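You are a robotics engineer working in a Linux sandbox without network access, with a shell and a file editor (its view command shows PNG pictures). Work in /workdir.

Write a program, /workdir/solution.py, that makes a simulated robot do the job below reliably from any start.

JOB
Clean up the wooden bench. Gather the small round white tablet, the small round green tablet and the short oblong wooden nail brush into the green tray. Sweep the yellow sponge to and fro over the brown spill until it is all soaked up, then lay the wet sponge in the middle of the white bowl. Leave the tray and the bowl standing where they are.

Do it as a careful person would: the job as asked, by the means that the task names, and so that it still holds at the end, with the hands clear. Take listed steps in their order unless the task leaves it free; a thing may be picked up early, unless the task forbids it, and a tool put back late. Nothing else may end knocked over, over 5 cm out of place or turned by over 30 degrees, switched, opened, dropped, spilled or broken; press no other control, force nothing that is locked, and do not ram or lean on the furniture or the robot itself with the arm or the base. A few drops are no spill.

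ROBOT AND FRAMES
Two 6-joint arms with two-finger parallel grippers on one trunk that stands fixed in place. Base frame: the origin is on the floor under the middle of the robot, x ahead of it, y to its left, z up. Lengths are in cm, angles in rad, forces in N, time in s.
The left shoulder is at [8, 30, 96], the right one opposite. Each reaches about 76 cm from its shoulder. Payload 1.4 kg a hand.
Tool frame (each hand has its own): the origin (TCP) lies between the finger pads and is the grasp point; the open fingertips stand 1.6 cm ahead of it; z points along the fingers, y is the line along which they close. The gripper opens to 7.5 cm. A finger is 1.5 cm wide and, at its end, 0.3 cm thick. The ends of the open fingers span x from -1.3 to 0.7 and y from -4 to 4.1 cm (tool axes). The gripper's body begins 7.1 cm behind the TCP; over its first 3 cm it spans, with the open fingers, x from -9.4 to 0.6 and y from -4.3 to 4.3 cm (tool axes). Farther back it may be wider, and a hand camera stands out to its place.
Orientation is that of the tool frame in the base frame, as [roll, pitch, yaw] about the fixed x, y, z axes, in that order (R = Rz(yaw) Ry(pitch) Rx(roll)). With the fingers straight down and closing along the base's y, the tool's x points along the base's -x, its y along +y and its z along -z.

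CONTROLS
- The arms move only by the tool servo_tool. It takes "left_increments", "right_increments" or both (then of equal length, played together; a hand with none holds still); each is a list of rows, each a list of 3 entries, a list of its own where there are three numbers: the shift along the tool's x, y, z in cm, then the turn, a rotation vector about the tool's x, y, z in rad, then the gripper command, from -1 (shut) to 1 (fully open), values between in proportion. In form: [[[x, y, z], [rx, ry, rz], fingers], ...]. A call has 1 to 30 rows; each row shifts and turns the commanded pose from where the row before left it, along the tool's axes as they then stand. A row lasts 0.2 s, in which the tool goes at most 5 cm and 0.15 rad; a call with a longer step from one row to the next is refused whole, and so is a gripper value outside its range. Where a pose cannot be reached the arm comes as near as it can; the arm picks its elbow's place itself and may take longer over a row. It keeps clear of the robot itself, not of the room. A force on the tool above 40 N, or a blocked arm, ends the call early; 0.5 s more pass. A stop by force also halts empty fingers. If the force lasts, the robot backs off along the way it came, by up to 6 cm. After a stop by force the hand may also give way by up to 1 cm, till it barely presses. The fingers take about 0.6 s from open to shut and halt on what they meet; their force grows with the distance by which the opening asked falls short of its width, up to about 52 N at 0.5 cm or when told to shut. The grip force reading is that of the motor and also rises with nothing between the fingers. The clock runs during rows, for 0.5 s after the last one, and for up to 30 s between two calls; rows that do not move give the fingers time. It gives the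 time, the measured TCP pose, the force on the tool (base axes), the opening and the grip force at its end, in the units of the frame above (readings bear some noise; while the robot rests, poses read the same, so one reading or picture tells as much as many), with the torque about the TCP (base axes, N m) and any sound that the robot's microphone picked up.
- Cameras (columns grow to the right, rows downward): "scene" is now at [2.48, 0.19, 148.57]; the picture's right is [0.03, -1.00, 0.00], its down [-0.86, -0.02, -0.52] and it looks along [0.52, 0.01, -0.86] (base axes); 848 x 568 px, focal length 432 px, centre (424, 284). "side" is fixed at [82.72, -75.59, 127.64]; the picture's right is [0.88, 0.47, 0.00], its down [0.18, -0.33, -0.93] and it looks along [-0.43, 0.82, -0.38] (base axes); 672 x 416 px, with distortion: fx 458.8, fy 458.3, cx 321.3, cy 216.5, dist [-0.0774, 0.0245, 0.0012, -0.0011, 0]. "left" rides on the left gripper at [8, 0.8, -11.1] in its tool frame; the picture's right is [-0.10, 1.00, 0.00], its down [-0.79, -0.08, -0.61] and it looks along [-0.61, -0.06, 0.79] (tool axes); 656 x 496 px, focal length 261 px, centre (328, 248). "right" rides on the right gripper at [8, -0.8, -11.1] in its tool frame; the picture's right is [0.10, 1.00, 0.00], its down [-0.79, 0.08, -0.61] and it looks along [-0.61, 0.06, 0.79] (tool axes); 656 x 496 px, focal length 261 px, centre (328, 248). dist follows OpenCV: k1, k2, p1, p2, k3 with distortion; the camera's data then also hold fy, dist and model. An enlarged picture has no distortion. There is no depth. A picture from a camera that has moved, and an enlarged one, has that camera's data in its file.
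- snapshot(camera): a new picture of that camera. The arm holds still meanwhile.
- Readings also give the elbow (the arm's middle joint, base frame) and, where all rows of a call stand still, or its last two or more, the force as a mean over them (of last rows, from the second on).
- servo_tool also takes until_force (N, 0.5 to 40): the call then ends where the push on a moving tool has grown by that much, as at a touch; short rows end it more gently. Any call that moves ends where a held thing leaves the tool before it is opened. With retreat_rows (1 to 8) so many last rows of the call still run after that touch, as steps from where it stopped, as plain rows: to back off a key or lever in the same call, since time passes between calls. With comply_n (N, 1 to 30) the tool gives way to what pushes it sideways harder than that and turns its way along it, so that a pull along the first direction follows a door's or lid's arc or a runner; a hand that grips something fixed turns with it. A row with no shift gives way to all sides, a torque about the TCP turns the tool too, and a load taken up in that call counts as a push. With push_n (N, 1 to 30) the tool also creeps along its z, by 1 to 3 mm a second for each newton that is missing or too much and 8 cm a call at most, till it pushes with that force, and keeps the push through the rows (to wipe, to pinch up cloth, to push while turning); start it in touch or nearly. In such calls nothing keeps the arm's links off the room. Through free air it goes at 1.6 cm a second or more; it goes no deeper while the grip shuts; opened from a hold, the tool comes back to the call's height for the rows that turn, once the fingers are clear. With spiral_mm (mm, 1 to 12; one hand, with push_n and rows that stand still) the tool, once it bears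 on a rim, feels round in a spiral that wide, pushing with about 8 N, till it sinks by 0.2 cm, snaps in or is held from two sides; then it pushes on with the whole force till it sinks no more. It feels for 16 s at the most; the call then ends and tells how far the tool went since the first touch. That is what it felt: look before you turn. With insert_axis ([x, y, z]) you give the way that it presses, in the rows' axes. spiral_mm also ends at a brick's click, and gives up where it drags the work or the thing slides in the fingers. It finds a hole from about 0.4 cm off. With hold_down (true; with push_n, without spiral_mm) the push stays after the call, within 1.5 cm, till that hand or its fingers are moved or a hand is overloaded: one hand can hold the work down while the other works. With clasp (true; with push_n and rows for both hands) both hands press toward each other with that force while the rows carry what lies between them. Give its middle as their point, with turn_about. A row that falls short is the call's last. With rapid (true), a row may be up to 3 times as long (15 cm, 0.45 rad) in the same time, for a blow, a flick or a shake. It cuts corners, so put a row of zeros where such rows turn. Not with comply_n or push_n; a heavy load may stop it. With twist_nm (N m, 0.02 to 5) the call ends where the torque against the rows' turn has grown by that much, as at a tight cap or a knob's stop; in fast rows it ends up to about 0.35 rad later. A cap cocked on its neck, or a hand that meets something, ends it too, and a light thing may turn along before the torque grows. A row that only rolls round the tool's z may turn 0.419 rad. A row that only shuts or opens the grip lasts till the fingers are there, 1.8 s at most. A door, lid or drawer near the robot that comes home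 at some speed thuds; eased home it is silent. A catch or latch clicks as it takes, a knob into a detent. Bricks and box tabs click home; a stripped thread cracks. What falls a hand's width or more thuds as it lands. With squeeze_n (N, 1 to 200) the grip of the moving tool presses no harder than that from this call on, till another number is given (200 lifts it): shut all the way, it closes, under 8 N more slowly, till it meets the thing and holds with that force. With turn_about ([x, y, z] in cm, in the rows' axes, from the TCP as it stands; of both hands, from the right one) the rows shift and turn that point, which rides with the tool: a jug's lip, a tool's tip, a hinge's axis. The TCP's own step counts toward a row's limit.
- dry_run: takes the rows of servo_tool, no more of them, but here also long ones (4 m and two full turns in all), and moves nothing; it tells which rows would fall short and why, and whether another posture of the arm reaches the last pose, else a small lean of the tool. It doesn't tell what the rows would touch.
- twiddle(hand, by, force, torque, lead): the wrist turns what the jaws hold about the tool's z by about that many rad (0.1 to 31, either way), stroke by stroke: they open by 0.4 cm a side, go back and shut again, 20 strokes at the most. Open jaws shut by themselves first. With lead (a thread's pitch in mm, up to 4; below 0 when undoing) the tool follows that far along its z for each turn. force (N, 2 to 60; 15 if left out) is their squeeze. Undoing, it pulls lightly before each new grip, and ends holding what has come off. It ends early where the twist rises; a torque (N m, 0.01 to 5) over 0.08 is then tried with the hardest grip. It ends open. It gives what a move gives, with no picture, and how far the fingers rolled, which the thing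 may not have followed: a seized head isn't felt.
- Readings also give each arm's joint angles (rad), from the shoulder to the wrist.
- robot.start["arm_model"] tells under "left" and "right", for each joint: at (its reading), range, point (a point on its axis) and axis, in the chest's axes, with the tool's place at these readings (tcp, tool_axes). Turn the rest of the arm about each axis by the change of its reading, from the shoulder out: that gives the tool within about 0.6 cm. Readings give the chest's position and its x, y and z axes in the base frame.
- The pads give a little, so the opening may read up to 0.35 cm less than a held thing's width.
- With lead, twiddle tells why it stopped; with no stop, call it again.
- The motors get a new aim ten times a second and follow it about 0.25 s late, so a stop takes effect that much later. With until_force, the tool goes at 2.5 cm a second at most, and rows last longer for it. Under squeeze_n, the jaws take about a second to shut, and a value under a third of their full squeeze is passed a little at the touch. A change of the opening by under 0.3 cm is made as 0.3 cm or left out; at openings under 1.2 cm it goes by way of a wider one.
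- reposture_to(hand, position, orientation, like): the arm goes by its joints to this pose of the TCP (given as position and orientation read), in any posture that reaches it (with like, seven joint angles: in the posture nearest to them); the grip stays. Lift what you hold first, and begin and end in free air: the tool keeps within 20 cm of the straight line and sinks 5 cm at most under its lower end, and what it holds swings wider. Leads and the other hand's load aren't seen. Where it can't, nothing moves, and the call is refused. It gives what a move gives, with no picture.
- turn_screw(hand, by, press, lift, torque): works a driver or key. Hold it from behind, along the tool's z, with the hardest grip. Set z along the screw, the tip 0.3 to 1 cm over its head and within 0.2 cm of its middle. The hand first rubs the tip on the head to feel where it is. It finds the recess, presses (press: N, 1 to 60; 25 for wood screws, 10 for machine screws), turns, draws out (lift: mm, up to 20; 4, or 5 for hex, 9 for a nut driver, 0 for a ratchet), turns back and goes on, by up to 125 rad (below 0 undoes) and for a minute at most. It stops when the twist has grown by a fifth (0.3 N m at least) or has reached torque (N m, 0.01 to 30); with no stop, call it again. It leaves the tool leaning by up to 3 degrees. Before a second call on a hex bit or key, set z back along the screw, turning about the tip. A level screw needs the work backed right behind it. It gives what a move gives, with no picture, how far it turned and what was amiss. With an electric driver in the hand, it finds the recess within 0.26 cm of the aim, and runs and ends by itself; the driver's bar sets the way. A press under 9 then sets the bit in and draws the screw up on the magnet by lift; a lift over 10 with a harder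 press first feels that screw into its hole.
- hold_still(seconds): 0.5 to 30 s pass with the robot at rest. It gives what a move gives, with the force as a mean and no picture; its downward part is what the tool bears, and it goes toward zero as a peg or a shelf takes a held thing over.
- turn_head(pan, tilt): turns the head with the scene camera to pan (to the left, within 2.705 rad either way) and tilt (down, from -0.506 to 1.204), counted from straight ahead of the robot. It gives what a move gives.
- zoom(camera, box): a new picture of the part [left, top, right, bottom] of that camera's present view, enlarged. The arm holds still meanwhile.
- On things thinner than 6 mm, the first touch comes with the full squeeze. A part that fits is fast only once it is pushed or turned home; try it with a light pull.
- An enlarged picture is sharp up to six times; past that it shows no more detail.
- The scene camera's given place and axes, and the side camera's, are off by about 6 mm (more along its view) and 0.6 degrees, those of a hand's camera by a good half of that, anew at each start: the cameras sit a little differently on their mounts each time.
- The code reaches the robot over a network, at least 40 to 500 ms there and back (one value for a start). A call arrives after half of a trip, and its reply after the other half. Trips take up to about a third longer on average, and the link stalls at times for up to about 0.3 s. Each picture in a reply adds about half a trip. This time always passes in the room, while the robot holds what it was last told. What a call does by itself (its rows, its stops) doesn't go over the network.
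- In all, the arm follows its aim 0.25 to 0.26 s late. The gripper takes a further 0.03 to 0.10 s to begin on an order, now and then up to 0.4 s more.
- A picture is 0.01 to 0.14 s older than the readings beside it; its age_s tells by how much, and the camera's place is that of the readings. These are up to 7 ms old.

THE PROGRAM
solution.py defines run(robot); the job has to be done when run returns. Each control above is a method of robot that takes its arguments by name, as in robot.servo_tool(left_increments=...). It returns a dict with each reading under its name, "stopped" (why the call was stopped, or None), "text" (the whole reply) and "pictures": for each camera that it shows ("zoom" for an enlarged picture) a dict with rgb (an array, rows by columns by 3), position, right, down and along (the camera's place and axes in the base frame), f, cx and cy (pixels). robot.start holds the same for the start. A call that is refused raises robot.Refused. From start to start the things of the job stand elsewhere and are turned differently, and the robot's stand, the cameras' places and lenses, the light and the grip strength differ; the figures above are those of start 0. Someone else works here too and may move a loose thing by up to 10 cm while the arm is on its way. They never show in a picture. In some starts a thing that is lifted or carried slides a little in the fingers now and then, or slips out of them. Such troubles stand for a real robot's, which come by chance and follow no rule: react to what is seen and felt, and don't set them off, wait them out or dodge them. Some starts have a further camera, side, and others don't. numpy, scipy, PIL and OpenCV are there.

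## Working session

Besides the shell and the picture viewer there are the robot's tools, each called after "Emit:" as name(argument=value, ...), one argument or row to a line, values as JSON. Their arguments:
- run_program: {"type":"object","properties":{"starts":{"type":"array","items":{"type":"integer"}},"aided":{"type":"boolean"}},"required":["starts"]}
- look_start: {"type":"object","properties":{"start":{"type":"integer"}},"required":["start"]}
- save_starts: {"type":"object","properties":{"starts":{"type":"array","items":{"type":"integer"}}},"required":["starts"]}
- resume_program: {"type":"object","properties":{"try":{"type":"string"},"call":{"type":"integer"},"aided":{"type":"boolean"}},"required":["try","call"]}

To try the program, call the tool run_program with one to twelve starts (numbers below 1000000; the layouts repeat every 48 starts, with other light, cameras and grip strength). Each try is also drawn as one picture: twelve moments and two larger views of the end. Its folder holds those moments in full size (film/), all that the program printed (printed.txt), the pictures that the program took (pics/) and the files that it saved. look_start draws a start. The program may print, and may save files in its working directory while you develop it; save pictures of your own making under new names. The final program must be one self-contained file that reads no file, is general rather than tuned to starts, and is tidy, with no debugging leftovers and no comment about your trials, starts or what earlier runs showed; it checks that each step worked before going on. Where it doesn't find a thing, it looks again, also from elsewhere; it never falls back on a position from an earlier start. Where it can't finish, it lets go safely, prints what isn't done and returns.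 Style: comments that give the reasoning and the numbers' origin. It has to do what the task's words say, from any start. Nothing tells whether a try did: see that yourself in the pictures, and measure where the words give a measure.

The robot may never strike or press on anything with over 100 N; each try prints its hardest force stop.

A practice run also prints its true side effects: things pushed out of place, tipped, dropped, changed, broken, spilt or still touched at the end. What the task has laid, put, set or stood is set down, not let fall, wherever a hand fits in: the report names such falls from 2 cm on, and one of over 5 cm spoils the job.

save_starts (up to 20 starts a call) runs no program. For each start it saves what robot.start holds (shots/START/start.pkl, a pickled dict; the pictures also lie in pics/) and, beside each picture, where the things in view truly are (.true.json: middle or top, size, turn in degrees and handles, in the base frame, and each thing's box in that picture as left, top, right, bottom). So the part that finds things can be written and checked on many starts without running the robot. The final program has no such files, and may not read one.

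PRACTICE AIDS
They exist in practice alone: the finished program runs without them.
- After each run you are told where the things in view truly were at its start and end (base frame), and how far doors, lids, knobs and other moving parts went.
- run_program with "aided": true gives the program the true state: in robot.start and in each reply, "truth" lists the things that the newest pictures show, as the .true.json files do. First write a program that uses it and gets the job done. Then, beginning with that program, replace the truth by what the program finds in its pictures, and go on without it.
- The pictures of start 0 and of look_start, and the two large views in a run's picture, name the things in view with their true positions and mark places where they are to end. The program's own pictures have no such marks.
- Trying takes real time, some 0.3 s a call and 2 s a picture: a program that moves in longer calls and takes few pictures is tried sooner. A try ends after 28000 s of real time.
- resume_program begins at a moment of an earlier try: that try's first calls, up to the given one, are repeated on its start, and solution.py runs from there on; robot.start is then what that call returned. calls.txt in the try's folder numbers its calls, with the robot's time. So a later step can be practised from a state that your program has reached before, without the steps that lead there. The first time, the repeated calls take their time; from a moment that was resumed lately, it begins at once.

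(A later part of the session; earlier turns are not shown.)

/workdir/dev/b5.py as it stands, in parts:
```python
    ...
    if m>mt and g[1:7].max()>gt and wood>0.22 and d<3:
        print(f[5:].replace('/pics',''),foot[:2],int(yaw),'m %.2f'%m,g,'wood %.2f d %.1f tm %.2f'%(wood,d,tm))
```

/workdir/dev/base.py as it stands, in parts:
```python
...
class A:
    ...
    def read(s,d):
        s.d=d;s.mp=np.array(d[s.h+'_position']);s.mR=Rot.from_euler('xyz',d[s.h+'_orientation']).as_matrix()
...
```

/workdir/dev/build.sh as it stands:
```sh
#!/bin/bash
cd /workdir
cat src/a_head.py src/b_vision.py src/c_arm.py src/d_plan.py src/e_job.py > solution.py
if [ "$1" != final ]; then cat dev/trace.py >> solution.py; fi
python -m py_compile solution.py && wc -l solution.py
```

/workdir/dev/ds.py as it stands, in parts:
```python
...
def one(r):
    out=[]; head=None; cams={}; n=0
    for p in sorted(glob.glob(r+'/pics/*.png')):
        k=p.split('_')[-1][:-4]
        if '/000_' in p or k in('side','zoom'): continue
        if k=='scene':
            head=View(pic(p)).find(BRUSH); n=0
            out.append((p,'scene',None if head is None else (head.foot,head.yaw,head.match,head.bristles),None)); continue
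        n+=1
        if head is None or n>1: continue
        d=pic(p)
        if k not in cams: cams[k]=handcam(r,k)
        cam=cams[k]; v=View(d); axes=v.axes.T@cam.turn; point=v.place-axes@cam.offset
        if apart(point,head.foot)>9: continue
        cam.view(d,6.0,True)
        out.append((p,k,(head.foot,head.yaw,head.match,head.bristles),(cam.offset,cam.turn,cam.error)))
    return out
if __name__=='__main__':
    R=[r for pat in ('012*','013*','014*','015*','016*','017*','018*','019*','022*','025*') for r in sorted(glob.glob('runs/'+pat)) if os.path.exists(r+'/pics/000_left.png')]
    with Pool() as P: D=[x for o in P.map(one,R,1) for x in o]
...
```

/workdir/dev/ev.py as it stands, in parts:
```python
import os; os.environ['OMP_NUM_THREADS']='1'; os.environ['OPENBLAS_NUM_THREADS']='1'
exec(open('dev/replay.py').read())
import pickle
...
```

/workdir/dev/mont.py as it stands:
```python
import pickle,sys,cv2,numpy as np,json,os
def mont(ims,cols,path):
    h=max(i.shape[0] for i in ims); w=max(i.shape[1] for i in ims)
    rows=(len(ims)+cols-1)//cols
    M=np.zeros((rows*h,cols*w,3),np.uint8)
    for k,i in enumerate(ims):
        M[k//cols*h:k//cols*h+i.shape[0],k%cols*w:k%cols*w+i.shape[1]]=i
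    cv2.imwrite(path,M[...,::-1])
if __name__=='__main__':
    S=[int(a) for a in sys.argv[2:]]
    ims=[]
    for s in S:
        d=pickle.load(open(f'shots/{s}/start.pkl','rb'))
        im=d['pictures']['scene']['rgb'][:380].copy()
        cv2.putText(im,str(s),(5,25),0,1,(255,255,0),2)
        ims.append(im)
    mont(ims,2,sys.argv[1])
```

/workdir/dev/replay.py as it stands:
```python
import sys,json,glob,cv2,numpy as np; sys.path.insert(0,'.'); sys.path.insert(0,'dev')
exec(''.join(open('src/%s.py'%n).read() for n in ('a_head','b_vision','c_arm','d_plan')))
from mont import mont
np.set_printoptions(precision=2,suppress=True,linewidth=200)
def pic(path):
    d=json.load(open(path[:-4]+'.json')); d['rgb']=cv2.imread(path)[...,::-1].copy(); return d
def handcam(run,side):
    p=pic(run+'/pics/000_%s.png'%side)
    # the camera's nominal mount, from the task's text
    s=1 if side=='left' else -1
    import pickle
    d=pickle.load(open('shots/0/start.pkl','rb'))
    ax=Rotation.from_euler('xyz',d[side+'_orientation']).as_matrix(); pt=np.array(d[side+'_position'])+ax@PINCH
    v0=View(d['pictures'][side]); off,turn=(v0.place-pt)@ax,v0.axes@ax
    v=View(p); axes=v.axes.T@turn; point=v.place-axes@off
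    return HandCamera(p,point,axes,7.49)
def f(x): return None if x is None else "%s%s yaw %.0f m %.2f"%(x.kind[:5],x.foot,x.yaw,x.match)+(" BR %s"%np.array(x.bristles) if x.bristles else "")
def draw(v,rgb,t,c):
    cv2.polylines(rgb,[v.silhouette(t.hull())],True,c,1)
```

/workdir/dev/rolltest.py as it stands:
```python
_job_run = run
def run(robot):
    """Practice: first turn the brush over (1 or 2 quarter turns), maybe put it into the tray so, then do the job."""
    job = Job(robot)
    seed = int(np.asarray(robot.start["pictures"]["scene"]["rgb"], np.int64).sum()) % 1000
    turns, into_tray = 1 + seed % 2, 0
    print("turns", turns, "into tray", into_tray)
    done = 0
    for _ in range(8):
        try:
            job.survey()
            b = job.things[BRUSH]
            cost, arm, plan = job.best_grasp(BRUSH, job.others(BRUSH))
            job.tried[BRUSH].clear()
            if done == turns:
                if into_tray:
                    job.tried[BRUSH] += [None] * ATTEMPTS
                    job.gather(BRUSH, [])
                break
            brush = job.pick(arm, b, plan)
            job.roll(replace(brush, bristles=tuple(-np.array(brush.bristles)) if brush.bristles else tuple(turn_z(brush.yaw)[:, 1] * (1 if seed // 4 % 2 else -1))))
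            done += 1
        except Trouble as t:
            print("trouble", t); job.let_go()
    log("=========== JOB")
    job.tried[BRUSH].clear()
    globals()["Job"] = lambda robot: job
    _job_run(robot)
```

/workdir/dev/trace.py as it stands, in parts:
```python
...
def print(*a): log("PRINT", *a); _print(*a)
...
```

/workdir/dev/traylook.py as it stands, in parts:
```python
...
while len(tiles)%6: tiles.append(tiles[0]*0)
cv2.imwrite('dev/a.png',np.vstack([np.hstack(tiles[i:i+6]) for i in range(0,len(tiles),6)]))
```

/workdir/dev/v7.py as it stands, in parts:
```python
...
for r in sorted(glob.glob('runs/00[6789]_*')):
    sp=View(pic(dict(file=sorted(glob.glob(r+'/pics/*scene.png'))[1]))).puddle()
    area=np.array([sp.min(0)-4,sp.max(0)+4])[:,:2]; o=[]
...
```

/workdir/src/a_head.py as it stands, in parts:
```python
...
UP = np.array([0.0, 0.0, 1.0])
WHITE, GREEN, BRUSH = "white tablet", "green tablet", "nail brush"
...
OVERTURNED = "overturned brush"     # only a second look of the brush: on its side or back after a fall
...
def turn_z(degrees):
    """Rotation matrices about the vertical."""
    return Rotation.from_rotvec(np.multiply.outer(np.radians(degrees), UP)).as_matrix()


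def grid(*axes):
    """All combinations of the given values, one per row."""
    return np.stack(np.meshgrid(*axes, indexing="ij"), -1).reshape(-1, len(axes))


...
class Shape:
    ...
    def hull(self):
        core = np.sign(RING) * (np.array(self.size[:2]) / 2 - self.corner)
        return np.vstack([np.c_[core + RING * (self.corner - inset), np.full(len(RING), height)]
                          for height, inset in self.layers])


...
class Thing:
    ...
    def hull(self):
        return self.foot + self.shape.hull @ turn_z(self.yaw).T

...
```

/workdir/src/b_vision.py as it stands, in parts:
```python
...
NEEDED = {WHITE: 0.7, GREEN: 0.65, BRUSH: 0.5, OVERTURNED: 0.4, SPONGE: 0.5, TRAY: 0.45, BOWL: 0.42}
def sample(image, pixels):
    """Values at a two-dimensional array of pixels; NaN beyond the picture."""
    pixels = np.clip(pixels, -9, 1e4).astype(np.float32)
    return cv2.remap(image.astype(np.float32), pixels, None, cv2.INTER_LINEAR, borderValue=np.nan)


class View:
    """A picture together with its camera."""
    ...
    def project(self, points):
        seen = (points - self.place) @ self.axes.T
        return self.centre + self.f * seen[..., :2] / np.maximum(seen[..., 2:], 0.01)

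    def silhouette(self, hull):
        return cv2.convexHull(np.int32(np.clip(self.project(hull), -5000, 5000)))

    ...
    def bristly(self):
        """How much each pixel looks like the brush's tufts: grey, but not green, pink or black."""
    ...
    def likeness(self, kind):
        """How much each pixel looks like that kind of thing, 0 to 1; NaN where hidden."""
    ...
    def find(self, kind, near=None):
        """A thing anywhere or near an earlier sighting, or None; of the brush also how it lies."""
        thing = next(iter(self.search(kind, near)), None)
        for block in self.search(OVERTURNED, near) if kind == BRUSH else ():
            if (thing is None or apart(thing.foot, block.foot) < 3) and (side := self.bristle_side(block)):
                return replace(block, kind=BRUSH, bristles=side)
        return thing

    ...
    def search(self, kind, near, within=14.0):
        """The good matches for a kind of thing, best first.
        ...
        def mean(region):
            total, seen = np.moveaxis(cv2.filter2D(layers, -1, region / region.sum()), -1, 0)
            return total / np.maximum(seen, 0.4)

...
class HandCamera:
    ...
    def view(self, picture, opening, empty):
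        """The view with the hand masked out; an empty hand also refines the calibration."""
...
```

View /workdir/runs/027_start37/film.png

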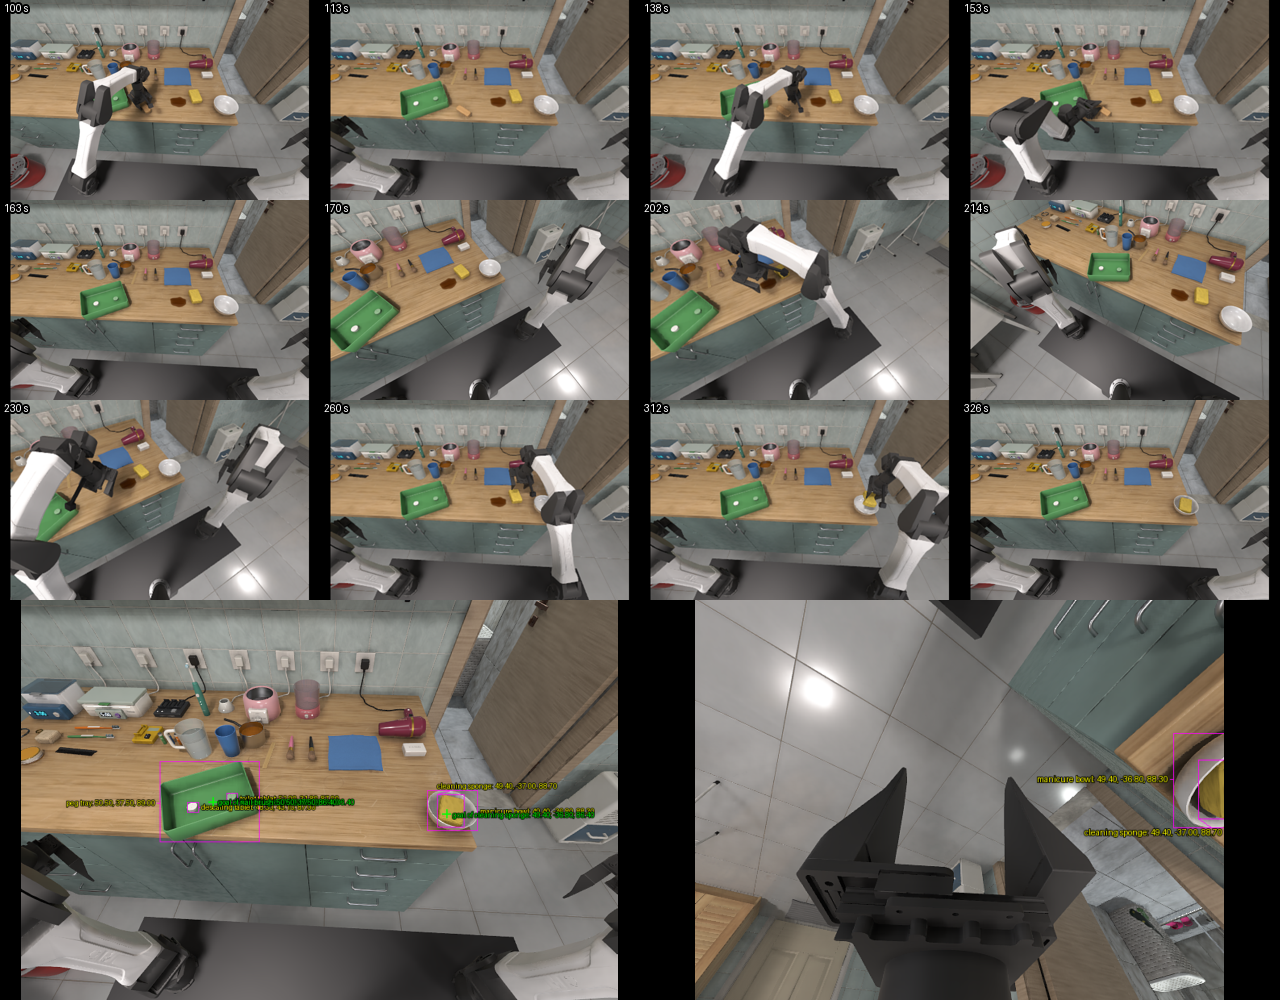

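```bash
cd /workdir && dev/build.sh && cat dev/rolltest.py >> solution.py && python -m py_compile solution.py && echo ok
```

```text
1354 solution.py
ok
```

Emit:
run_program(
  starts=[37,85,63,202,88,80,86,82],
  aided=true,
)

```text
start 37: the program ran to its end; ended at 687 s after 439 calls; force stops 0; side effects: none; picture: runs/028_start37/film.png
truly, at the start (base frame, cm): descaling tablet middle [54.8, 7.0, 86.6], turned 141.0 degrees; peg tray top [50.4, 37.4, 86.4], turned 117.0 degrees; toilet tablet middle [62.3, -2.6, 86.6], turned 163.0 degrees; nail brush middle [46.4, 11.9, 87.7], turned -140.0 degrees; cleaning sponge middle [57.0, -20.0, 87.7]; manicure bowl top [49.4, -36.8, 86.4], turned 5.0 degrees; manicure bowl middle [49.4, -36.8, 88.3], turned 5.0 degrees; peg tray middle [50.4, 37.4, 89.0], turned 117.0 degrees; right bench top drawer middle [58.8, -18.0, 73.6], slid to 0.0 (shut 0.0, open 34.3); right bench second drawer middle [58.7, -18.0, 59.3], slid to 0.0 (shut 0.0, open 34.3); bench cupboard right door middle [41.9, 27.1, 45.8], turned to 0.0 degrees (shut 0.0, open 100.0); wax spatula middle [75.0, 23.5, 86.1], turned -94.0 degrees
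truly, at the end (base frame, cm): descaling tablet middle [47.8, 42.8, 87.0], turned -179.0 degrees; peg tray top [50.5, 37.4, 86.4], turned 117.0 degrees; toilet tablet middle [53.4, 31.9, 87.0], turned -153.0 degrees; nail brush middle [50.4, 36.9, 88.1], turned -133.0 degrees; cleaning sponge middle [49.4, -37.0, 88.8]; manicure bowl top [49.4, -36.8, 86.4], turned 5.0 degrees; manicure bowl middle [49.4, -36.8, 88.3], turned 5.0 degrees; peg tray middle [50.5, 37.4, 89.0], turned 117.0 degrees
truly, parts that move: right bench top drawer slides from 0 (shut) to 343 (open) mm: 0 at the start, 0 to 0 on the way, 0 at the end; right bench second drawer slides from 0 (shut) to 343 (open) mm: 0 at the start, 0 to 0 on the way, 0 at the end; bench cupboard right door turns from 0 (shut) to 100 (open) degrees: 0 at the start, 0 to 0 on the way, 0 at the end; brush washer button button slides from 0 (shut) to 3 (open) mm: -0 at the start, -0 to -0 on the way, -0 at the end; wax warmer dial turns from 0 (shut) to 180 (open) degrees: 0 at the start, 0 to 0 on the way, 0 at the end; hair dryer slide switch slides from 0 (shut) to 24 (open) mm: 0 at the start, 0 to 0 on the way, 0 at the end
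turns 2 into tray 0
Starting over, as the left arm stopped short (stopped in row 3 (left hand): the held thing left the tool; the commanded pose is now the measured one).
Starting over, as the left arm stopped short (stopped in row 5 (left hand): the held thing left the tool; the commanded pose is now the measured one).
Starting over, as the left arm stopped short (stopped in row 28 (left hand): the held thing left the tool; the commanded pose is now the measured one).
Starting over, as the nail brush is not where it was.
Starting over, as the nail brush is not where it was.
Starting over, as the nail brush is not where it was.
Starting over, as the left arm stopped short (stopped in row 3 (left hand): the held thing left the tool; the commanded pose is now the measured one).
Starting over, as the left arm stopped short (stopped in row 6 (left hand): the held thing left the tool; the commanded pose is now the measured one).

start 85: the program ran to its end; ended at 332 s after 186 calls; force stops 0; side effects: none; picture: runs/028_start85/film.png
truly, at the start (base frame, cm): descaling tablet middle [54.8, 7.0, 86.6], turned 141.0 degrees; peg tray top [50.4, 37.4, 86.4], turned 117.0 degrees; toilet tablet middle [62.3, -2.6, 86.6], turned 163.0 degrees; nail brush middle [46.4, 11.9, 87.7], turned -140.0 degrees; cleaning sponge middle [57.0, -20.0, 87.7]; manicure bowl top [49.4, -36.8, 86.4], turned 5.0 degrees; manicure bowl middle [49.4, -36.8, 88.3], turned 5.0 degrees; peg tray middle [50.4, 37.4, 89.0], turned 117.0 degrees; right bench top drawer middle [58.8, -18.0, 73.6], slid to 0.0 (shut 0.0, open 34.3); right bench second drawer middle [58.7, -18.0, 59.3], slid to 0.0 (shut 0.0, open 34.3); bench cupboard right door middle [41.9, 27.1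, 45.8], turned to 0.0 degrees (shut 0.0, open 100.0); wax spatula middle [75.0, 23.5, 86.1], turned -94.0 degrees
truly, at the end (base frame, cm): descaling tablet middle [47.8, 42.8, 87.0], turned 145.0 degrees; peg tray top [50.5, 37.4, 86.4], turned 117.0 degrees; toilet tablet middle [53.1, 31.9, 87.0], turned -163.0 degrees; nail brush middle [49.4, 36.9, 88.1], turned 32.0 degrees; cleaning sponge middle [49.5, -37.1, 88.8]; manicure bowl top [49.4, -36.8, 86.4], turned 5.0 degrees; manicure bowl middle [49.4, -36.8, 88.3], turned 5.0 degrees; peg tray middle [50.5, 37.4, 89.0], turned 117.0 degrees
truly, parts that move: right bench top drawer slides from 0 (shut) to 343 (open) mm: 0 at the start, 0 to 0 on the way, 0 at the end; right bench second drawer slides from 0 (shut) to 343 (open) mm: 0 at the start, 0 to 0 on the way, 0 at the end; bench cupboard right door turns from 0 (shut) to 100 (open) degrees: 0 at the start, 0 to 0 on the way, 0 at the end; brush washer button button slides from 0 (shut) to 3 (open) mm: -0 at the start, -0 to -0 on the way, -0 at the end; wax warmer dial turns from 0 (shut) to 180 (open) degrees: 0 at the start, 0 to 0 on the way, 0 at the end
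turns 2 into tray 0
trouble the nail brush is not where it was

start 63: the program ran to its end; ended at 641 s after 344 calls; force stops 0; side effects: none; picture: runs/028_start63/film.png
truly, at the start (base frame, cm): descaling tablet middle [46.9, 12.1, 86.6], turned -14.0 degrees; peg tray top [50.2, 38.6, 86.4], turned -79.0 degrees; toilet tablet middle [63.5, -5.4, 86.6], turned 119.0 degrees; nail brush middle [43.9, 4.1, 87.7], turned 136.0 degrees; cleaning sponge middle [57.0, -20.0, 87.7]; manicure bowl middle [55.2, -35.7, 88.3], turned -117.0 degrees; peg tray middle [50.2, 38.6, 89.0], turned -79.0 degrees; right bench top drawer middle [58.8, -18.0, 73.6], slid to 0.0 (shut 0.0, open 34.3); right bench second drawer middle [58.7, -18.0, 59.3], slid to 0.0 (shut 0.0, open 34.3); curd soap bar middle [79.5, -32.0, 87.3], turned -86.0 degrees; face cloth middle [78.3, -9.2, 86.3], its own corners [[67.6, 0.5, 86.5], [68.4, -19.2, 86.3], [88.3, -18.5, 86.3], [87.5, 1.2, 86.4]], 100% lying open; bench cupboard right door middle [41.9, 27.1, 45.8], turned to 0.0 degrees (shut 0.0, open 100.0); wax spatula middle [75.0, 23.5, 86.1], turned -94.0 degrees
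truly, at the end (base frame, cm): descaling tablet middle [50.9, 33.0, 87.0], turned -10.0 degrees; peg tray top [50.1, 38.9, 86.4], turned -79.0 degrees; toilet tablet middle [49.4, 45.0, 87.0], turned -170.0 degrees; nail brush middle [50.6, 39.4, 88.1], turned -163.0 degrees; cleaning sponge middle [55.3, -35.6, 88.7]; peg tray middle [50.1, 38.9, 89.0], turned -79.0 degrees; manicure bowl middle [55.2, -35.7, 88.3], turned -117.0 degrees
truly, parts that move: right bench top drawer slides from 0 (shut) to 343 (open) mm: 0 at the start, 0 to 0 on the way, 0 at the end; right bench second drawer slides from 0 (shut) to 343 (open) mm: 0 at the start, 0 to 0 on the way, 0 at the end; bench cupboard right door turns from 0 (shut) to 100 (open) degrees: 0 at the start, 0 to 0 on the way, 0 at the end; hair dryer slide switch slides from 0 (shut) to 24 (open) mm: 0 at the start, 0 to 0 on the way, 0 at the end
turns 2 into tray 0
Starting over, as the left arm stopped short (stopped in row 3 (left hand): the held thing left the tool; the commanded pose is now the measured one).
Starting over, as the left arm stopped short (stopped in row 6 (left hand): the held thing left the tool; the commanded pose is now the measured one).
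Starting over, as the left arm stopped short (stopped in row 12 (left hand): the held thing left the tool; the commanded pose is now the measured one).
Starting over, as the left arm stopped short (stopped in row 11 (left hand): the held thing left the tool; the commanded pose is now the measured one).

start 202: the program ran to its end; ended at 434 s after 272 calls; force stops 0; side effects: none; picture: runs/028_start202/film.png
truly, at the start (base frame, cm): descaling tablet middle [42.9, -0.7, 86.6], turned -121.0 degrees; peg tray top [51.0, 36.7, 86.4], turned -109.0 degrees; toilet tablet middle [58.6, 4.9, 86.6], turned -170.0 degrees; nail brush middle [40.6, 9.1, 87.7], turned 86.0 degrees; cleaning sponge middle [57.0, -20.0, 87.7]; manicure bowl top [50.3, -34.0, 86.4], turned 15.0 degrees; manicure bowl middle [50.3, -34.0, 88.3], turned 15.0 degrees; peg tray middle [51.0, 36.7, 89.0], turned -109.0 degrees; right bench top drawer middle [58.8, -18.0, 73.6], slid to 0.0 (shut 0.0, open 34.3); right bench second drawer middle [58.7, -18.0, 59.3], slid to 0.0 (shut 0.0, open 34.3); bench cupboard right door middle [41.9, 27.1, 45.8], turned to 0.0 degrees (shut 0.0, open 100.0); wax spatula middle [75.0, 23.5, 86.1], turned -94.0 degrees
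truly, at the end (base frame, cm): descaling tablet middle [50.0, 31.5, 87.0], turned -73.0 degrees; peg tray top [51.1, 36.8, 86.4], turned -109.0 degrees; toilet tablet middle [53.8, 42.2, 87.0], turned -139.0 degrees; nail brush middle [51.6, 36.8, 88.1], turned -178.0 degrees; cleaning sponge middle [50.4, -34.1, 88.8]; manicure bowl top [50.3, -34.0, 86.4], turned 15.0 degrees; peg tray middle [51.1, 36.8, 89.0], turned -109.0 degrees; manicure bowl middle [50.3, -34.0, 88.3], turned 15.0 degrees
truly, parts that move: right bench top drawer slides from 0 (shut) to 343 (open) mm: 0 at the start, 0 to 0 on the way, 0 at the end; right bench second drawer slides from 0 (shut) to 343 (open) mm: 0 at the start, 0 to 0 on the way, 0 at the end; bench cupboard right door turns from 0 (shut) to 100 (open) degrees: 0 at the start, 0 to 0 on the way, 0 at the end
turns 2 into tray 0
Starting over, as the left arm stopped short (stopped in row 5 (left hand): the held thing left the tool; the commanded pose is now the measured one).

start 88: the program ran to its end; ended at 439 s after 237 calls; force stops 0; side effects: none; picture: runs/028_start88/film.png
truly, at the start (base frame, cm): descaling tablet middle [44.4, -12.5, 86.6], turned 158.0 degrees; peg tray top [49.4, 29.3, 86.4], turned -106.0 degrees; toilet tablet middle [59.3, -1.4, 86.6], turned 61.0 degrees; nail brush middle [44.7, 1.5, 87.7], turned -132.0 degrees; cleaning sponge middle [57.0, -20.0, 87.7]; manicure bowl middle [56.2, -34.8, 88.3], turned 81.0 degrees; peg tray middle [49.4, 29.3, 89.0], turned -106.0 degrees; right bench top drawer middle [58.8, -18.0, 73.6], slid to 0.0 (shut 0.0, open 34.3); right bench second drawer middle [58.7, -18.0, 59.3], slid to 0.0 (shut 0.0, open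 34.3); curd soap bar middle [79.5, -32.0, 87.3], turned -86.0 degrees; face cloth middle [78.3, -9.2, 86.3], its own corners [[67.6, 0.5, 86.5], [68.4, -19.2, 86.3], [88.3, -18.5, 86.3], [87.5, 1.2, 86.4]], 100% lying open; bench cupboard right door middle [41.9, 27.1, 45.8], turned to 0.0 degrees (shut 0.0, open 100.0)
truly, at the end (base frame, cm): descaling tablet middle [48.2, 24.3, 87.0], turned -152.0 degrees; peg tray top [49.8, 29.4, 86.4], turned -106.0 degrees; toilet tablet middle [51.7, 35.7, 87.0], turned 67.0 degrees; nail brush middle [47.3, 32.1, 88.1], turned -48.0 degrees; cleaning sponge middle [56.3, -35.0, 88.8]; manicure bowl top [56.2, -34.8, 86.4], turned 81.0 degrees; peg tray middle [49.8, 29.4, 89.0], turned -106.0 degrees; manicure bowl middle [56.2, -34.8, 88.3], turned 81.0 degrees
truly, parts that move: right bench top drawer slides from 0 (shut) to 343 (open) mm: 0 at the start, 0 to 0 on the way, 0 at the end; right bench second drawer slides from 0 (shut) to 343 (open) mm: 0 at the start, 0 to 0 on the way, 0 at the end; bench cupboard right door turns from 0 (shut) to 100 (open) degrees: 0 at the start, 0 to 0 on the way, 0 at the end; hair dryer slide switch slides from 0 (shut) to 24 (open) mm: 0 at the start, 0 to 0 on the way, 0 at the end
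turns 2 into tray 0
Starting over, as the nail brush is not where it was.

start 80: the program ran to its end; ended at 457 s after 257 calls; force stops 0; side effects: none; picture: runs/028_start80/film.png
truly, at the start (base frame, cm): descaling tablet middle [43.3, 5.5, 86.6], turned -145.0 degrees; peg tray top [50.7, 38.9, 86.4], turned 71.0 degrees; toilet tablet middle [62.9, 6.7, 86.6], turned 120.0 degrees; nail brush middle [41.5, 14.8, 87.7], turned 82.0 degrees; cleaning sponge middle [57.0, -10.0, 87.7]; manicure bowl top [55.0, -25.5, 86.4], turned -30.0 degrees; manicure bowl middle [55.0, -25.5, 88.3], turned -30.0 degrees; peg tray middle [50.7, 38.9, 89.0], turned 71.0 degrees; right bench top drawer middle [58.8, -8.0, 73.6], slid to 0.0 (shut 0.0, open 34.3); curd soap bar middle [79.5, -22.0, 87.3], turned -86.0 degrees; right bench second drawer middle [58.7, -8.0, 59.3], slid to 0.0 (shut 0.0, open 34.3); wax spatula middle [75.0, 33.5, 86.1], turned -94.0 degrees
truly, at the end (base frame, cm): descaling tablet middle [48.9, 33.1, 87.0], turned -64.0 degrees; peg tray top [50.9, 39.0, 86.4], turned 71.0 degrees; toilet tablet middle [52.0, 44.1, 87.0], turned 140.0 degrees; nail brush middle [49.3, 39.0, 88.1], turned -31.0 degrees; cleaning sponge middle [55.1, -25.6, 88.7]; manicure bowl top [55.0, -25.5, 86.4], turned -30.0 degrees; peg tray middle [50.9, 39.0, 89.0], turned 71.0 degrees
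truly, parts that move: right bench top drawer slides from 0 (shut) to 343 (open) mm: 0 at the start, 0 to 0 on the way, 0 at the end; right bench second drawer slides from 0 (shut) to 343 (open) mm: 0 at the start, 0 to 0 on the way, 0 at the end; bench cupboard right door turns from 0 (shut) to 100 (open) degrees: 0 at the start, 0 to 0 on the way, 0 at the end; brush washer button button slides from 0 (shut) to 3 (open) mm: -0 at the start, -0 to -0 on the way, -0 at the end; wax warmer dial turns from 0 (shut) to 180 (open) degrees: 0 at the start, 0 to 0 on the way, 0 at the end; hair dryer slide switch slides from 0 (shut) to 24 (open) mm: 0 at the start, 0 to 0 on the way, 0 at the end
turns 2 into tray 0

start 86: the program ran to its end; ended at 339 s after 189 calls; force stops 0; side effects: none; picture: runs/028_start86/film.png
truly, at the start (base frame, cm): descaling tablet middle [41.7, -0.4, 86.6], turned 105.0 degrees; peg tray top [48.2, 40.3, 86.4], turned 98.0 degrees; toilet tablet middle [56.6, 11.1, 86.6], turned -136.0 degrees; nail brush middle [47.5, 8.7, 87.7], turned -99.0 degrees; cleaning sponge middle [57.0, -20.0, 87.7]; manicure bowl middle [45.1, -36.5, 88.3], turned 175.0 degrees; peg tray middle [48.2, 40.3, 89.0], turned 98.0 degrees; right bench top drawer middle [58.8, -18.0, 73.6], slid to 0.0 (shut 0.0, open 34.3); right bench second drawer middle [58.7, -18.0, 59.3], slid to 0.0 (shut 0.0, open 34.3); bench cupboard right door middle [41.9, 27.1, 45.8], turned to 0.0 degrees (shut 0.0, open 100.0); wax spatula middle [75.0, 23.5, 86.1], turned -94.0 degrees
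truly, at the end (base frame, cm): descaling tablet middle [49.2, 34.9, 87.0], turned 145.0 degrees; peg tray top [48.2, 40.3, 86.4], turned 98.0 degrees; toilet tablet middle [47.7, 46.4, 87.0], turned -100.0 degrees; nail brush middle [45.1, 39.8, 88.1], turned 29.0 degrees; cleaning sponge middle [45.1, -36.7, 88.8]; manicure bowl top [45.1, -36.5, 86.4], turned 175.0 degrees; manicure bowl middle [45.1, -36.5, 88.3], turned 175.0 degrees; peg tray middle [48.2, 40.3, 89.0], turned 98.0 degrees
truly, parts that move: right bench top drawer slides from 0 (shut) to 343 (open) mm: 0 at the start, 0 to 0 on the way, 0 at the end; right bench second drawer slides from 0 (shut) to 343 (open) mm: 0 at the start, 0 to 0 on the way, 0 at the end; bench cupboard right door turns from 0 (shut) to 100 (open) degrees: 0 at the start, 0 to 0 on the way, 0 at the end; wax warmer dial turns from 0 (shut) to 180 (open) degrees: 0 at the start, 0 to 0 on the way, 0 at the end; battery tester switch turns from -7 (shut) to 7 (open) degrees: -7 at the start, -7 to -7 on the way, -7 at the end
turns 1 into tray 0
Starting over, as the left arm stopped short (out of reach).

start 82: the program ran to its end; ended at 289 s after 186 calls; force stops 0; side effects: none; picture: runs/028_start82/film.png
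truly, at the start (base frame, cm): descaling tablet middle [40.7, 0.3, 86.6], turned 178.0 degrees; peg tray top [44.1, 32.4, 86.4], turned 76.0 degrees; toilet tablet middle [54.2, 11.4, 86.6], turned -32.0 degrees; nail brush middle [40.2, 11.7, 87.7], turned -176.0 degrees; cleaning sponge middle [52.0, -15.0, 87.7]; manicure bowl top [50.4, -29.9, 86.4], turned -90.0 degrees; peg tray middle [44.1, 32.4, 89.0], turned 76.0 degrees; manicure bowl middle [50.4, -29.9, 88.3], turned -90.0 degrees; right bench top drawer middle [53.8, -13.0, 73.6], slid to 0.0 (shut 0.0, open 34.3); wax spatula middle [70.0, 28.5, 86.1], turned -94.0 degrees; rinsing beaker middle [71.0, 43.0, 91.0], turned -90.0 degrees; blush brush middle [73.9, 20.6, 87.4], turned -85.0 degrees; curd soap bar middle [74.5, -27.0, 87.3], turned -86.0 degrees; right bench second drawer middle [53.7, -13.0, 59.3], slid to 0.0 (shut 0.0, open 34.3); powder brush middle [74.0, 12.4, 87.4], turned -85.0 degrees; wax pot middle [79.2, 39.4, 89.8], turned -110.0 degrees
truly, at the end (base frame, cm): descaling tablet middle [43.6, 26.8, 87.0], turned -122.0 degrees; peg tray top [44.1, 32.2, 86.4], turned 76.0 degrees; toilet tablet middle [45.8, 38.0, 87.0], turned 4.0 degrees; nail brush middle [43.0, 32.6, 88.1], turned 177.0 degrees; cleaning sponge middle [50.4, -30.1, 88.7]; manicure bowl top [50.4, -29.9, 86.4], turned -90.0 degrees; peg tray middle [44.1, 32.2, 89.0], turned 76.0 degrees; manicure bowl middle [50.4, -29.9, 88.3], turned -90.0 degrees
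truly, parts that move: right bench top drawer slides from 0 (shut) to 343 (open) mm: 0 at the start, 0 to 0 on the way, 0 at the end; right bench second drawer slides from 0 (shut) to 343 (open) mm: 0 at the start, 0 to 0 on the way, 0 at the end; bench cupboard right door turns from 0 (shut) to 100 (open) degrees: 0 at the start, 0 to 0 on the way, 0 at the end; brush washer button button slides from 0 (shut) to 3 (open) mm: -0 at the start, -0 to -0 on the way, -0 at the end
turns 1 into tray 0
```

```bash
cd /workdir && for s in 37 63; do echo "=== $s"; sed -n '/=== JOB/,$p' runs/028_start$s/log.txt | grep -E "^pick .*nail|find nail|PRINT|^roll|^lay_in|set_grip 0 .*w [2-4]|TEXT" | cut -c1-175 | sed 's/-> None //' | tail -n +5; done | head -120
```

```text
=== 37
  find nail brush hand -> nail [42.28 16.51 85.39] yaw 57 m 0.63 BRISTLES [-0.84  0.54  0.  ]
PRINT Starting over, as the left arm stopped short (stopped in row 3 (left hand): the held thing left the tool; the commanded pose is now the measured one).
  find nail brush hand -> nail [43.06 16.52 86.78] yaw 58 m 0.54 BRISTLES [ 0.85 -0.53 -0.  ]
    set_grip 0 at [43.13 16.51 87.96] lag [-0.15 -0.    0.16] ang [-122.    0.   -0.] w 3.48 t 233
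PRINT Starting over, as the left arm stopped short (stopped in row 5 (left hand): the held thing left the tool; the commanded pose is now the measured one).
  find nail brush hand -> nail [42.55 16.96 86.43] yaw 56 m 0.60 BRISTLES [ 0.83 -0.56 -0.  ]
    set_grip 0 at [42.83 16.82 88.04] lag [-0.04 -0.11  0.09] ang [-124.  -13.   -0.] w 3.45 t 268
TEXT heard: thud
PRINT Starting over, as the left arm stopped short (stopped in row 28 (left hand): the held thing left the tool; the commanded pose is now the measured one).
  find nail brush hand -> None
PRINT Starting over, as the nail brush is not where it was.
  find nail brush hand -> None
PRINT Starting over, as the nail brush is not where it was.
  find nail brush hand -> None
PRINT Starting over, as the nail brush is not where it was.
  find nail brush hand -> nail [55.97 19.79 85.08] yaw 141 m 0.72 BRISTLES [ 0.63  0.78 -0.  ]
    set_grip 0 at [56.03 19.82 88.48] lag [0.12 0.03 0.4 ] ang [-39.  13.   0.] w 3.39 t 336
PRINT Starting over, as the left arm stopped short (stopped in row 3 (left hand): the held thing left the tool; the commanded pose is now the measured one).
    set_grip 0 at [56.08 19.83 90.24] lag [-0.   -0.02 -0.13] ang [-39.  14.   1.] w 2.70 t 339
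  find nail brush hand -> nail [55.82 19.67 85.24] yaw 142 m 0.51
    set_grip 0 at [55.95 19.58 87.46] lag [ 0.13 -0.15  0.31] ang [-38.   9.   6.] w 3.63 t 368
  find nail brush hand -> nail [48.95 36.56 86.81] yaw 15 m 0.76 BRISTLES [ 0.27 -0.96 -0.  ]
    set_grip 0 at [48.95 36.61 88.48] lag [0.05 0.09 0.09] ang [16.  0. -0.] w 3.51 t 405
PRINT Starting over, as the left arm stopped short (stopped in row 6 (left hand): the held thing left the tool; the commanded pose is now the measured one).
  find nail brush hand -> nail [48.88 36.47 86.74] yaw 25 m 0.73 BRISTLES [ 0.42 -0.91 -0.  ]
    set_grip 0 at [49.02 36.56 88.58] lag [-0.    0.11  0.27] ang [25.  8. -0.] w 3.51 t 434
  find nail brush hand -> nail [43.39 10.74 85.85] yaw 136 m 0.65 BRISTLES [-0.69 -0.72  0.  ]
    set_grip 0 at [43.31 10.83 87.96] lag [-0.21 -0.02 -0.09] ang [-44.  -3.  -0.] w 3.36 t 475
  find nail brush hand -> nail [48.59 15.8  86.52] yaw 128 m 0.71 BRISTLES [-0.79 -0.61  0.  ]
    set_grip 0 at [48.55 15.81 88.01] lag [-0.01 -0.05 -0.03] ang [-52.  -0.   0.] w 3.51 t 518
  find nail brush hand -> nail [43.27 10.8  85.37] yaw 125 m 0.63 BRISTLES [-0.82 -0.57  0.  ]
    set_grip 0 at [43.65 10.66 88.18] lag [ 0.02 -0.07  0.36] ang [-55.  23.   0.] w 3.51 t 560
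  find nail brush hand -> nail [43.3  11.75 85.84] yaw 153 m 0.80
  find nail brush hand -> nail [43.48 11.88 85.82] yaw 152 m 0.78
    set_grip 0 at [43.45 11.95 87.98] lag [-0.06 -0.13  0.26] ang [-28.  -5.  -0.] w 3.57 t 600
    set_grip 0 at [ 56.78 -20.24  88.09] lag [-0.05 -0.   -0.52] ang [12. 22. -0.] w 4.29 t 635
=== 63
  find nail brush hand -> nail [44.05  4.94 85.97] yaw 62 m 0.77 BRISTLES [-0.88  0.47  0.  ]
    set_grip 0 at [42.55 17.79 86.72] lag [0.15 0.08 0.27] ang [-20.   1.   0.] w 3.06 t 230
  find nail brush hand -> nail [44.91  3.67 86.59] yaw 62 m 0.62 BRISTLES [ 0.88 -0.47 -0.  ]
    set_grip 0 at [44.81  3.74 88.5 ] lag [-0.1   0.07  0.35] ang [-118.   -0.    0.] w 3.43 t 275
PRINT Starting over, as the left arm stopped short (stopped in row 3 (left hand): the held thing left the tool; the commanded pose is now the measured one).
  find nail brush hand -> nail [44.24  3.48 85.45] yaw 65 m 0.67 BRISTLES [ 0.9  -0.43 -0.  ]
    set_grip 0 at [44.14  3.6  88.12] lag [-0.02  0.08  0.15] ang [64.  0. -0.] w 3.52 t 311
PRINT Starting over, as the left arm stopped short (stopped in row 6 (left hand): the held thing left the tool; the commanded pose is now the measured one).
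  find nail brush hand -> nail [44.61  3.55 86.03] yaw 65 m 0.73 BRISTLES [ 0.91 -0.42 -0.  ]
    set_grip 0 at [44.57  3.59 88.54] lag [-0.07 -0.    0.15] ang [-115.  -12.    0.] w 3.50 t 346
PRINT Starting over, as the left arm stopped short (stopped in row 12 (left hand): the held thing left the tool; the commanded pose is now the measured one).
  find nail brush hand -> nail [52.95  1.53 86.52] yaw 165 m 0.68 BRISTLES [ 0.26  0.97 -0.  ]
    set_grip 0 at [52.89  1.58 88.3 ] lag [-0.07 -0.   -0.05] ang [-15.  22.  -0.] w 3.52 t 389
  find nail brush hand -> nail [47.74 15.48 86.67] yaw 47 m 0.66 BRISTLES [-0.73  0.68  0.  ]
    set_grip 0 at [47.76 15.48 88.01] lag [0.03 0.12 0.09] ang [47. -0. -0.] w 3.52 t 446
TEXT heard: thud
PRINT Starting over, as the left arm stopped short (stopped in row 11 (left hand): the held thing left the tool; the commanded pose is now the measured one).
  find nail brush hand -> nail [51.13 16.29 86.44] yaw 97 m 0.67 BRISTLES [ 0.99  0.13 -0.  ]
    set_grip 0 at [51.03 16.35 88.17] lag [-0.1   0.02  0.09] ang [-83.  -0.  -0.] w 3.37 t 486
  find nail brush hand -> nail [44.68 17.2  86.72] yaw 84 m 0.64
  find nail brush hand -> nail [44.72 16.9  86.63] yaw 83 m 0.60
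    set_grip 0 at [44.39 16.96 88.51] lag [-0.13  0.14 -0.02] ang [83.  2.  0.] w 3.54 t 536
    set_grip 0 at [ 56.64 -20.31  88.19] lag [-0.08  0.16 -0.12] ang [ 9. 23.  0.] w 4.05 t 579
```

```bash
cd /workdir && grep -B12 -A3 "out of reach)" runs/028_start86/log.txt | cut -c1-230; for s in 85 88; do echo == $s; grep -B5 "not where it was" runs/028_start$s/log.txt | cut -c1-170; done
```

```text
   bowl[ 45.18 -37.22  86.  ] yaw -0 m 0.63
   white[49.36 34.42 86.4 ] yaw -1 m 0.91
   green[47.84 46.02 86.4 ] yaw 0 m 0.89
   nail [46.82 16.37 86.  ] yaw 99 m 0.63
   spong[ 57.09 -20.72  86.  ] yaw 12 m 0.87
   spill (1564, array([ 49.2, -14.6,  86. ]), array([57.2, -4.8, 86. ]))
    set_grip 6.00 -> None at [17.83 51.81 97.  ] lag [-0.17 -0.19  0.  ] ang [60.  0.  0.] w 5.57 t 202
    rise 95.03 -> None at [17.83 51.81 97.  ] lag [-0.17 -0.19  0.  ] ang [60.  0.  0.] w 5.57 t 202
    travel [46.82 16.37 95.  ] axes[99. -0.  0.] 95.00 -> None at [46.8  16.22 95.09] lag [-0.02 -0.15  0.09] ang [99. -0. -0.] w 5.97 t 209
  find nail brush hand -> nail [46.82 17.   86.32] yaw 113 m 0.68
  find sponge hand -> None
TEXT left hand out of reach, approached as far as the arm can: row 2 (row 2: joint 6 at its end (1 is at the shoulder); short by 0.8 cm and 0.07 rad)
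PRINT Starting over, as the left arm stopped short (out of reach).
    rise 95.00 -> None at [46.72 16.77 95.67] lag [-0.06  0.01 -0.13] ang [105.   0.   1.] w 5.97 t 213
    rise 95.00 -> None at [ 17.87 -51.85  96.81] lag [-0.13  0.15 -0.19] ang [-60.   0.  -0.] w 7.51 t 213
    rise 95.05 -> None at [46.72 16.77 95.67] lag [-0.06  0.01 -0.13] ang [105.   0.   1.] w 5.97 t 213
== 85
pick left nail [47.14 11.69 86.  ] yaw 42 m 0.83 plan[47.14 11.69 87.9 ] [41.85  0.    0.  ] cost 0.11
    set_grip 6.00 -> None at [17.99 52.01 97.01] lag [-0.01  0.01  0.01] ang [60.  0.  0.] w 7.50 t 9
    rise 95.01 -> None at [17.99 52.01 97.01] lag [-0.01  0.01  0.01] ang [60.  0.  0.] w 7.50 t 9
    travel [47.14 11.69 95.  ] axes[42. -0.  0.] 95.00 -> None at [46.86 11.76 95.37] lag [-0.28  0.07  0.37] ang [42.  2. -3.] w 6.00 t 16
  find nail brush hand -> nail [53.56 14.31 85.93] yaw 40 m 0.75
PRINT trouble the nail brush is not where it was
== 88
   spill (1601, array([ 49.2, -13.6,  86. ]), array([57.2, -3.6, 86. ]))
    set_grip 6.00 -> None at [18.12 52.26 96.95] lag [ 0.12  0.26 -0.05] ang [60.  0. -0.] w 4.26 t 201
    rise 95.02 -> None at [18.12 52.26 96.95] lag [ 0.12  0.26 -0.05] ang [60.  0. -0.] w 4.26 t 201
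    travel [43.79 10.37 95.  ] axes[-82.  -0.   0.] 95.00 -> None at [43.5  10.66 95.36] lag [-0.29  0.28  0.36] ang [-82.   1.   1.] w 5.95 t 209
  find nail brush hand -> nail [44.06  4.24 85.44] yaw 102 m 0.60 BRISTLES [-0.98 -0.2   0.  ]
PRINT Starting over, as the nail brush is not where it was.
```

```bash
cd /workdir && cat > /tmp/r37b.py <<'E'
exec(open('dev/replay.py').read())
r='runs/028_start37'
cam=handcam(r,'left'); ims=[]; t=None; P=sorted(glob.glob(r+'/pics/*.png'))
for a,p in zip(P,P[1:]):
    if not(a.endswith('scene.png') and p.endswith('left.png')): continue
    h=pic(a); hv=View(h); t=hv.find(BRUSH)
    if t is None or not t.bristles or abs(t.foot[0]-55.5)>3: continue
    d=pic(p); v=cam.view(d,6.0,True); rgb=d['rgb'].copy()
    print(p[-12:],'head',f(t),'| hand',f(v.find(BRUSH,t)))
    old=dict(NEEDED); NEEDED[BRUSH]=NEEDED[OVERTURNED]=0.0
    u=v.search(BRUSH,t); b=v.search(OVERTURNED,t); NEEDED.update(old)
    print('   upright',[f(x) for x in u[:1]])
    for x in b[:2]:
        turn=turn_z(x.yaw); lines=grid(np.linspace(-3,3,13),[-1.45,-1.15,-0.85,0.85,1.15,1.45],[3.1])
        g=np.nan_to_num(sample(v.bristly(),v.project(x.foot+lines.reshape(13,6,3)@turn.T))).mean(0)
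        ins=cv2.fillConvexPoly(np.zeros_like(v.hidden),v.silhouette(x.hull()),1)
        print('   block',f(x),g,'wood %.2f'%(np.nansum(v.likeness(BRUSH)*ins)/ins.sum()))
    draw(v,rgb,b[0],(255,0,0))
    c=v.project(t.foot[None]+1.7*UP)[0].astype(int); sl=np.s_[max(c[1]-110,0):c[1]+110,max(c[0]-80,0):c[0]+80]
    g=lambda m: np.uint8(np.dstack([np.nan_to_num(m,nan=.3)*255]*3))
    ims.append(np.hstack([rgb[sl],g(v.likeness(BRUSH))[sl],g(v.bristly())[sl]]))
mont([cv2.resize(i,None,fx=1.3,fy=1.3) for i in ims],3,'dev/a.png')
E
python /tmp/r37b.py
```

```text
222_left.png head nail [54.65 19.59 86.  ] yaw 144 m 0.82 BR [ 0.58  0.81 -0.  ] | hand None
   upright ['nail [56.11 19.36 85.21] yaw 141 m 0.48']
   block overt[54.42 20.63 86.49] yaw 141 m 0.53 [0.   0.31 0.92 0.97 0.46 0.  ] wood 0.16
   block overt[54.41 20.64 86.49] yaw 141 m 0.53 [0.   0.3  0.92 0.97 0.46 0.  ] wood 0.16
227_left.png head nail [54.64 19.62 86.  ] yaw 144 m 0.81 BR [ 0.59  0.8  -0.  ] | hand None
   upright ['nail [55.92 19.41 85.34] yaw 141 m 0.49']
   block overt[54.42 20.56 86.61] yaw 141 m 0.55 [0.   0.19 0.92 1.   0.33 0.  ] wood 0.18
   block overt[54.41 20.56 86.62] yaw 141 m 0.55 [0.   0.19 0.92 1.   0.32 0.  ] wood 0.18
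232_left.png head nail [54.64 19.56 86.  ] yaw 145 m 0.85 BR [ 0.58  0.82 -0.  ] | hand None
   upright ['nail [56.03 19.49 85.25] yaw 141 m 0.49']
   block overt[54.54 20.58 86.5 ] yaw 141 m 0.54 [0.   0.36 0.95 0.98 0.47 0.  ] wood 0.18
   block overt[54.53 20.59 86.51] yaw 141 m 0.54 [0.   0.36 0.95 0.98 0.47 0.  ] wood 0.18
237_left.png head nail [54.69 19.59 86.  ] yaw 145 m 0.83 BR [ 0.58  0.82 -0.  ] | hand nail [56.07 19.66 85.12] yaw 141 m 0.72 BR [ 0.63  0.78 -0.  ]
   upright ['nail [55.85 19.33 85.73] yaw 141 m 0.45']
   block overt[56.07 19.66 85.12] yaw 141 m 0.72 [0.38 0.92 1.   1.   0.66 0.06] wood 0.38
   block overt[56.07 19.66 85.13] yaw 141 m 0.71 [0.37 0.92 1.   1.   0.66 0.06] wood 0.38
262_left.png head nail [54.63 19.6  86.  ] yaw 144 m 0.81 BR [-0.58 -0.81  0.  ] | hand nail [55.91 19.54 85.27] yaw 142 m 0.51
   upright ['nail [55.91 19.54 85.27] yaw 142 m 0.51']
   block overt[54.41 20.65 86.39] yaw 141 m 0.56 [0.01 0.3  0.92 0.93 0.46 0.  ] wood 0.19
   block overt[54.42 20.65 86.38] yaw 141 m 0.56 [0.01 0.3  0.92 0.93 0.46 0.  ] wood 0.19
```

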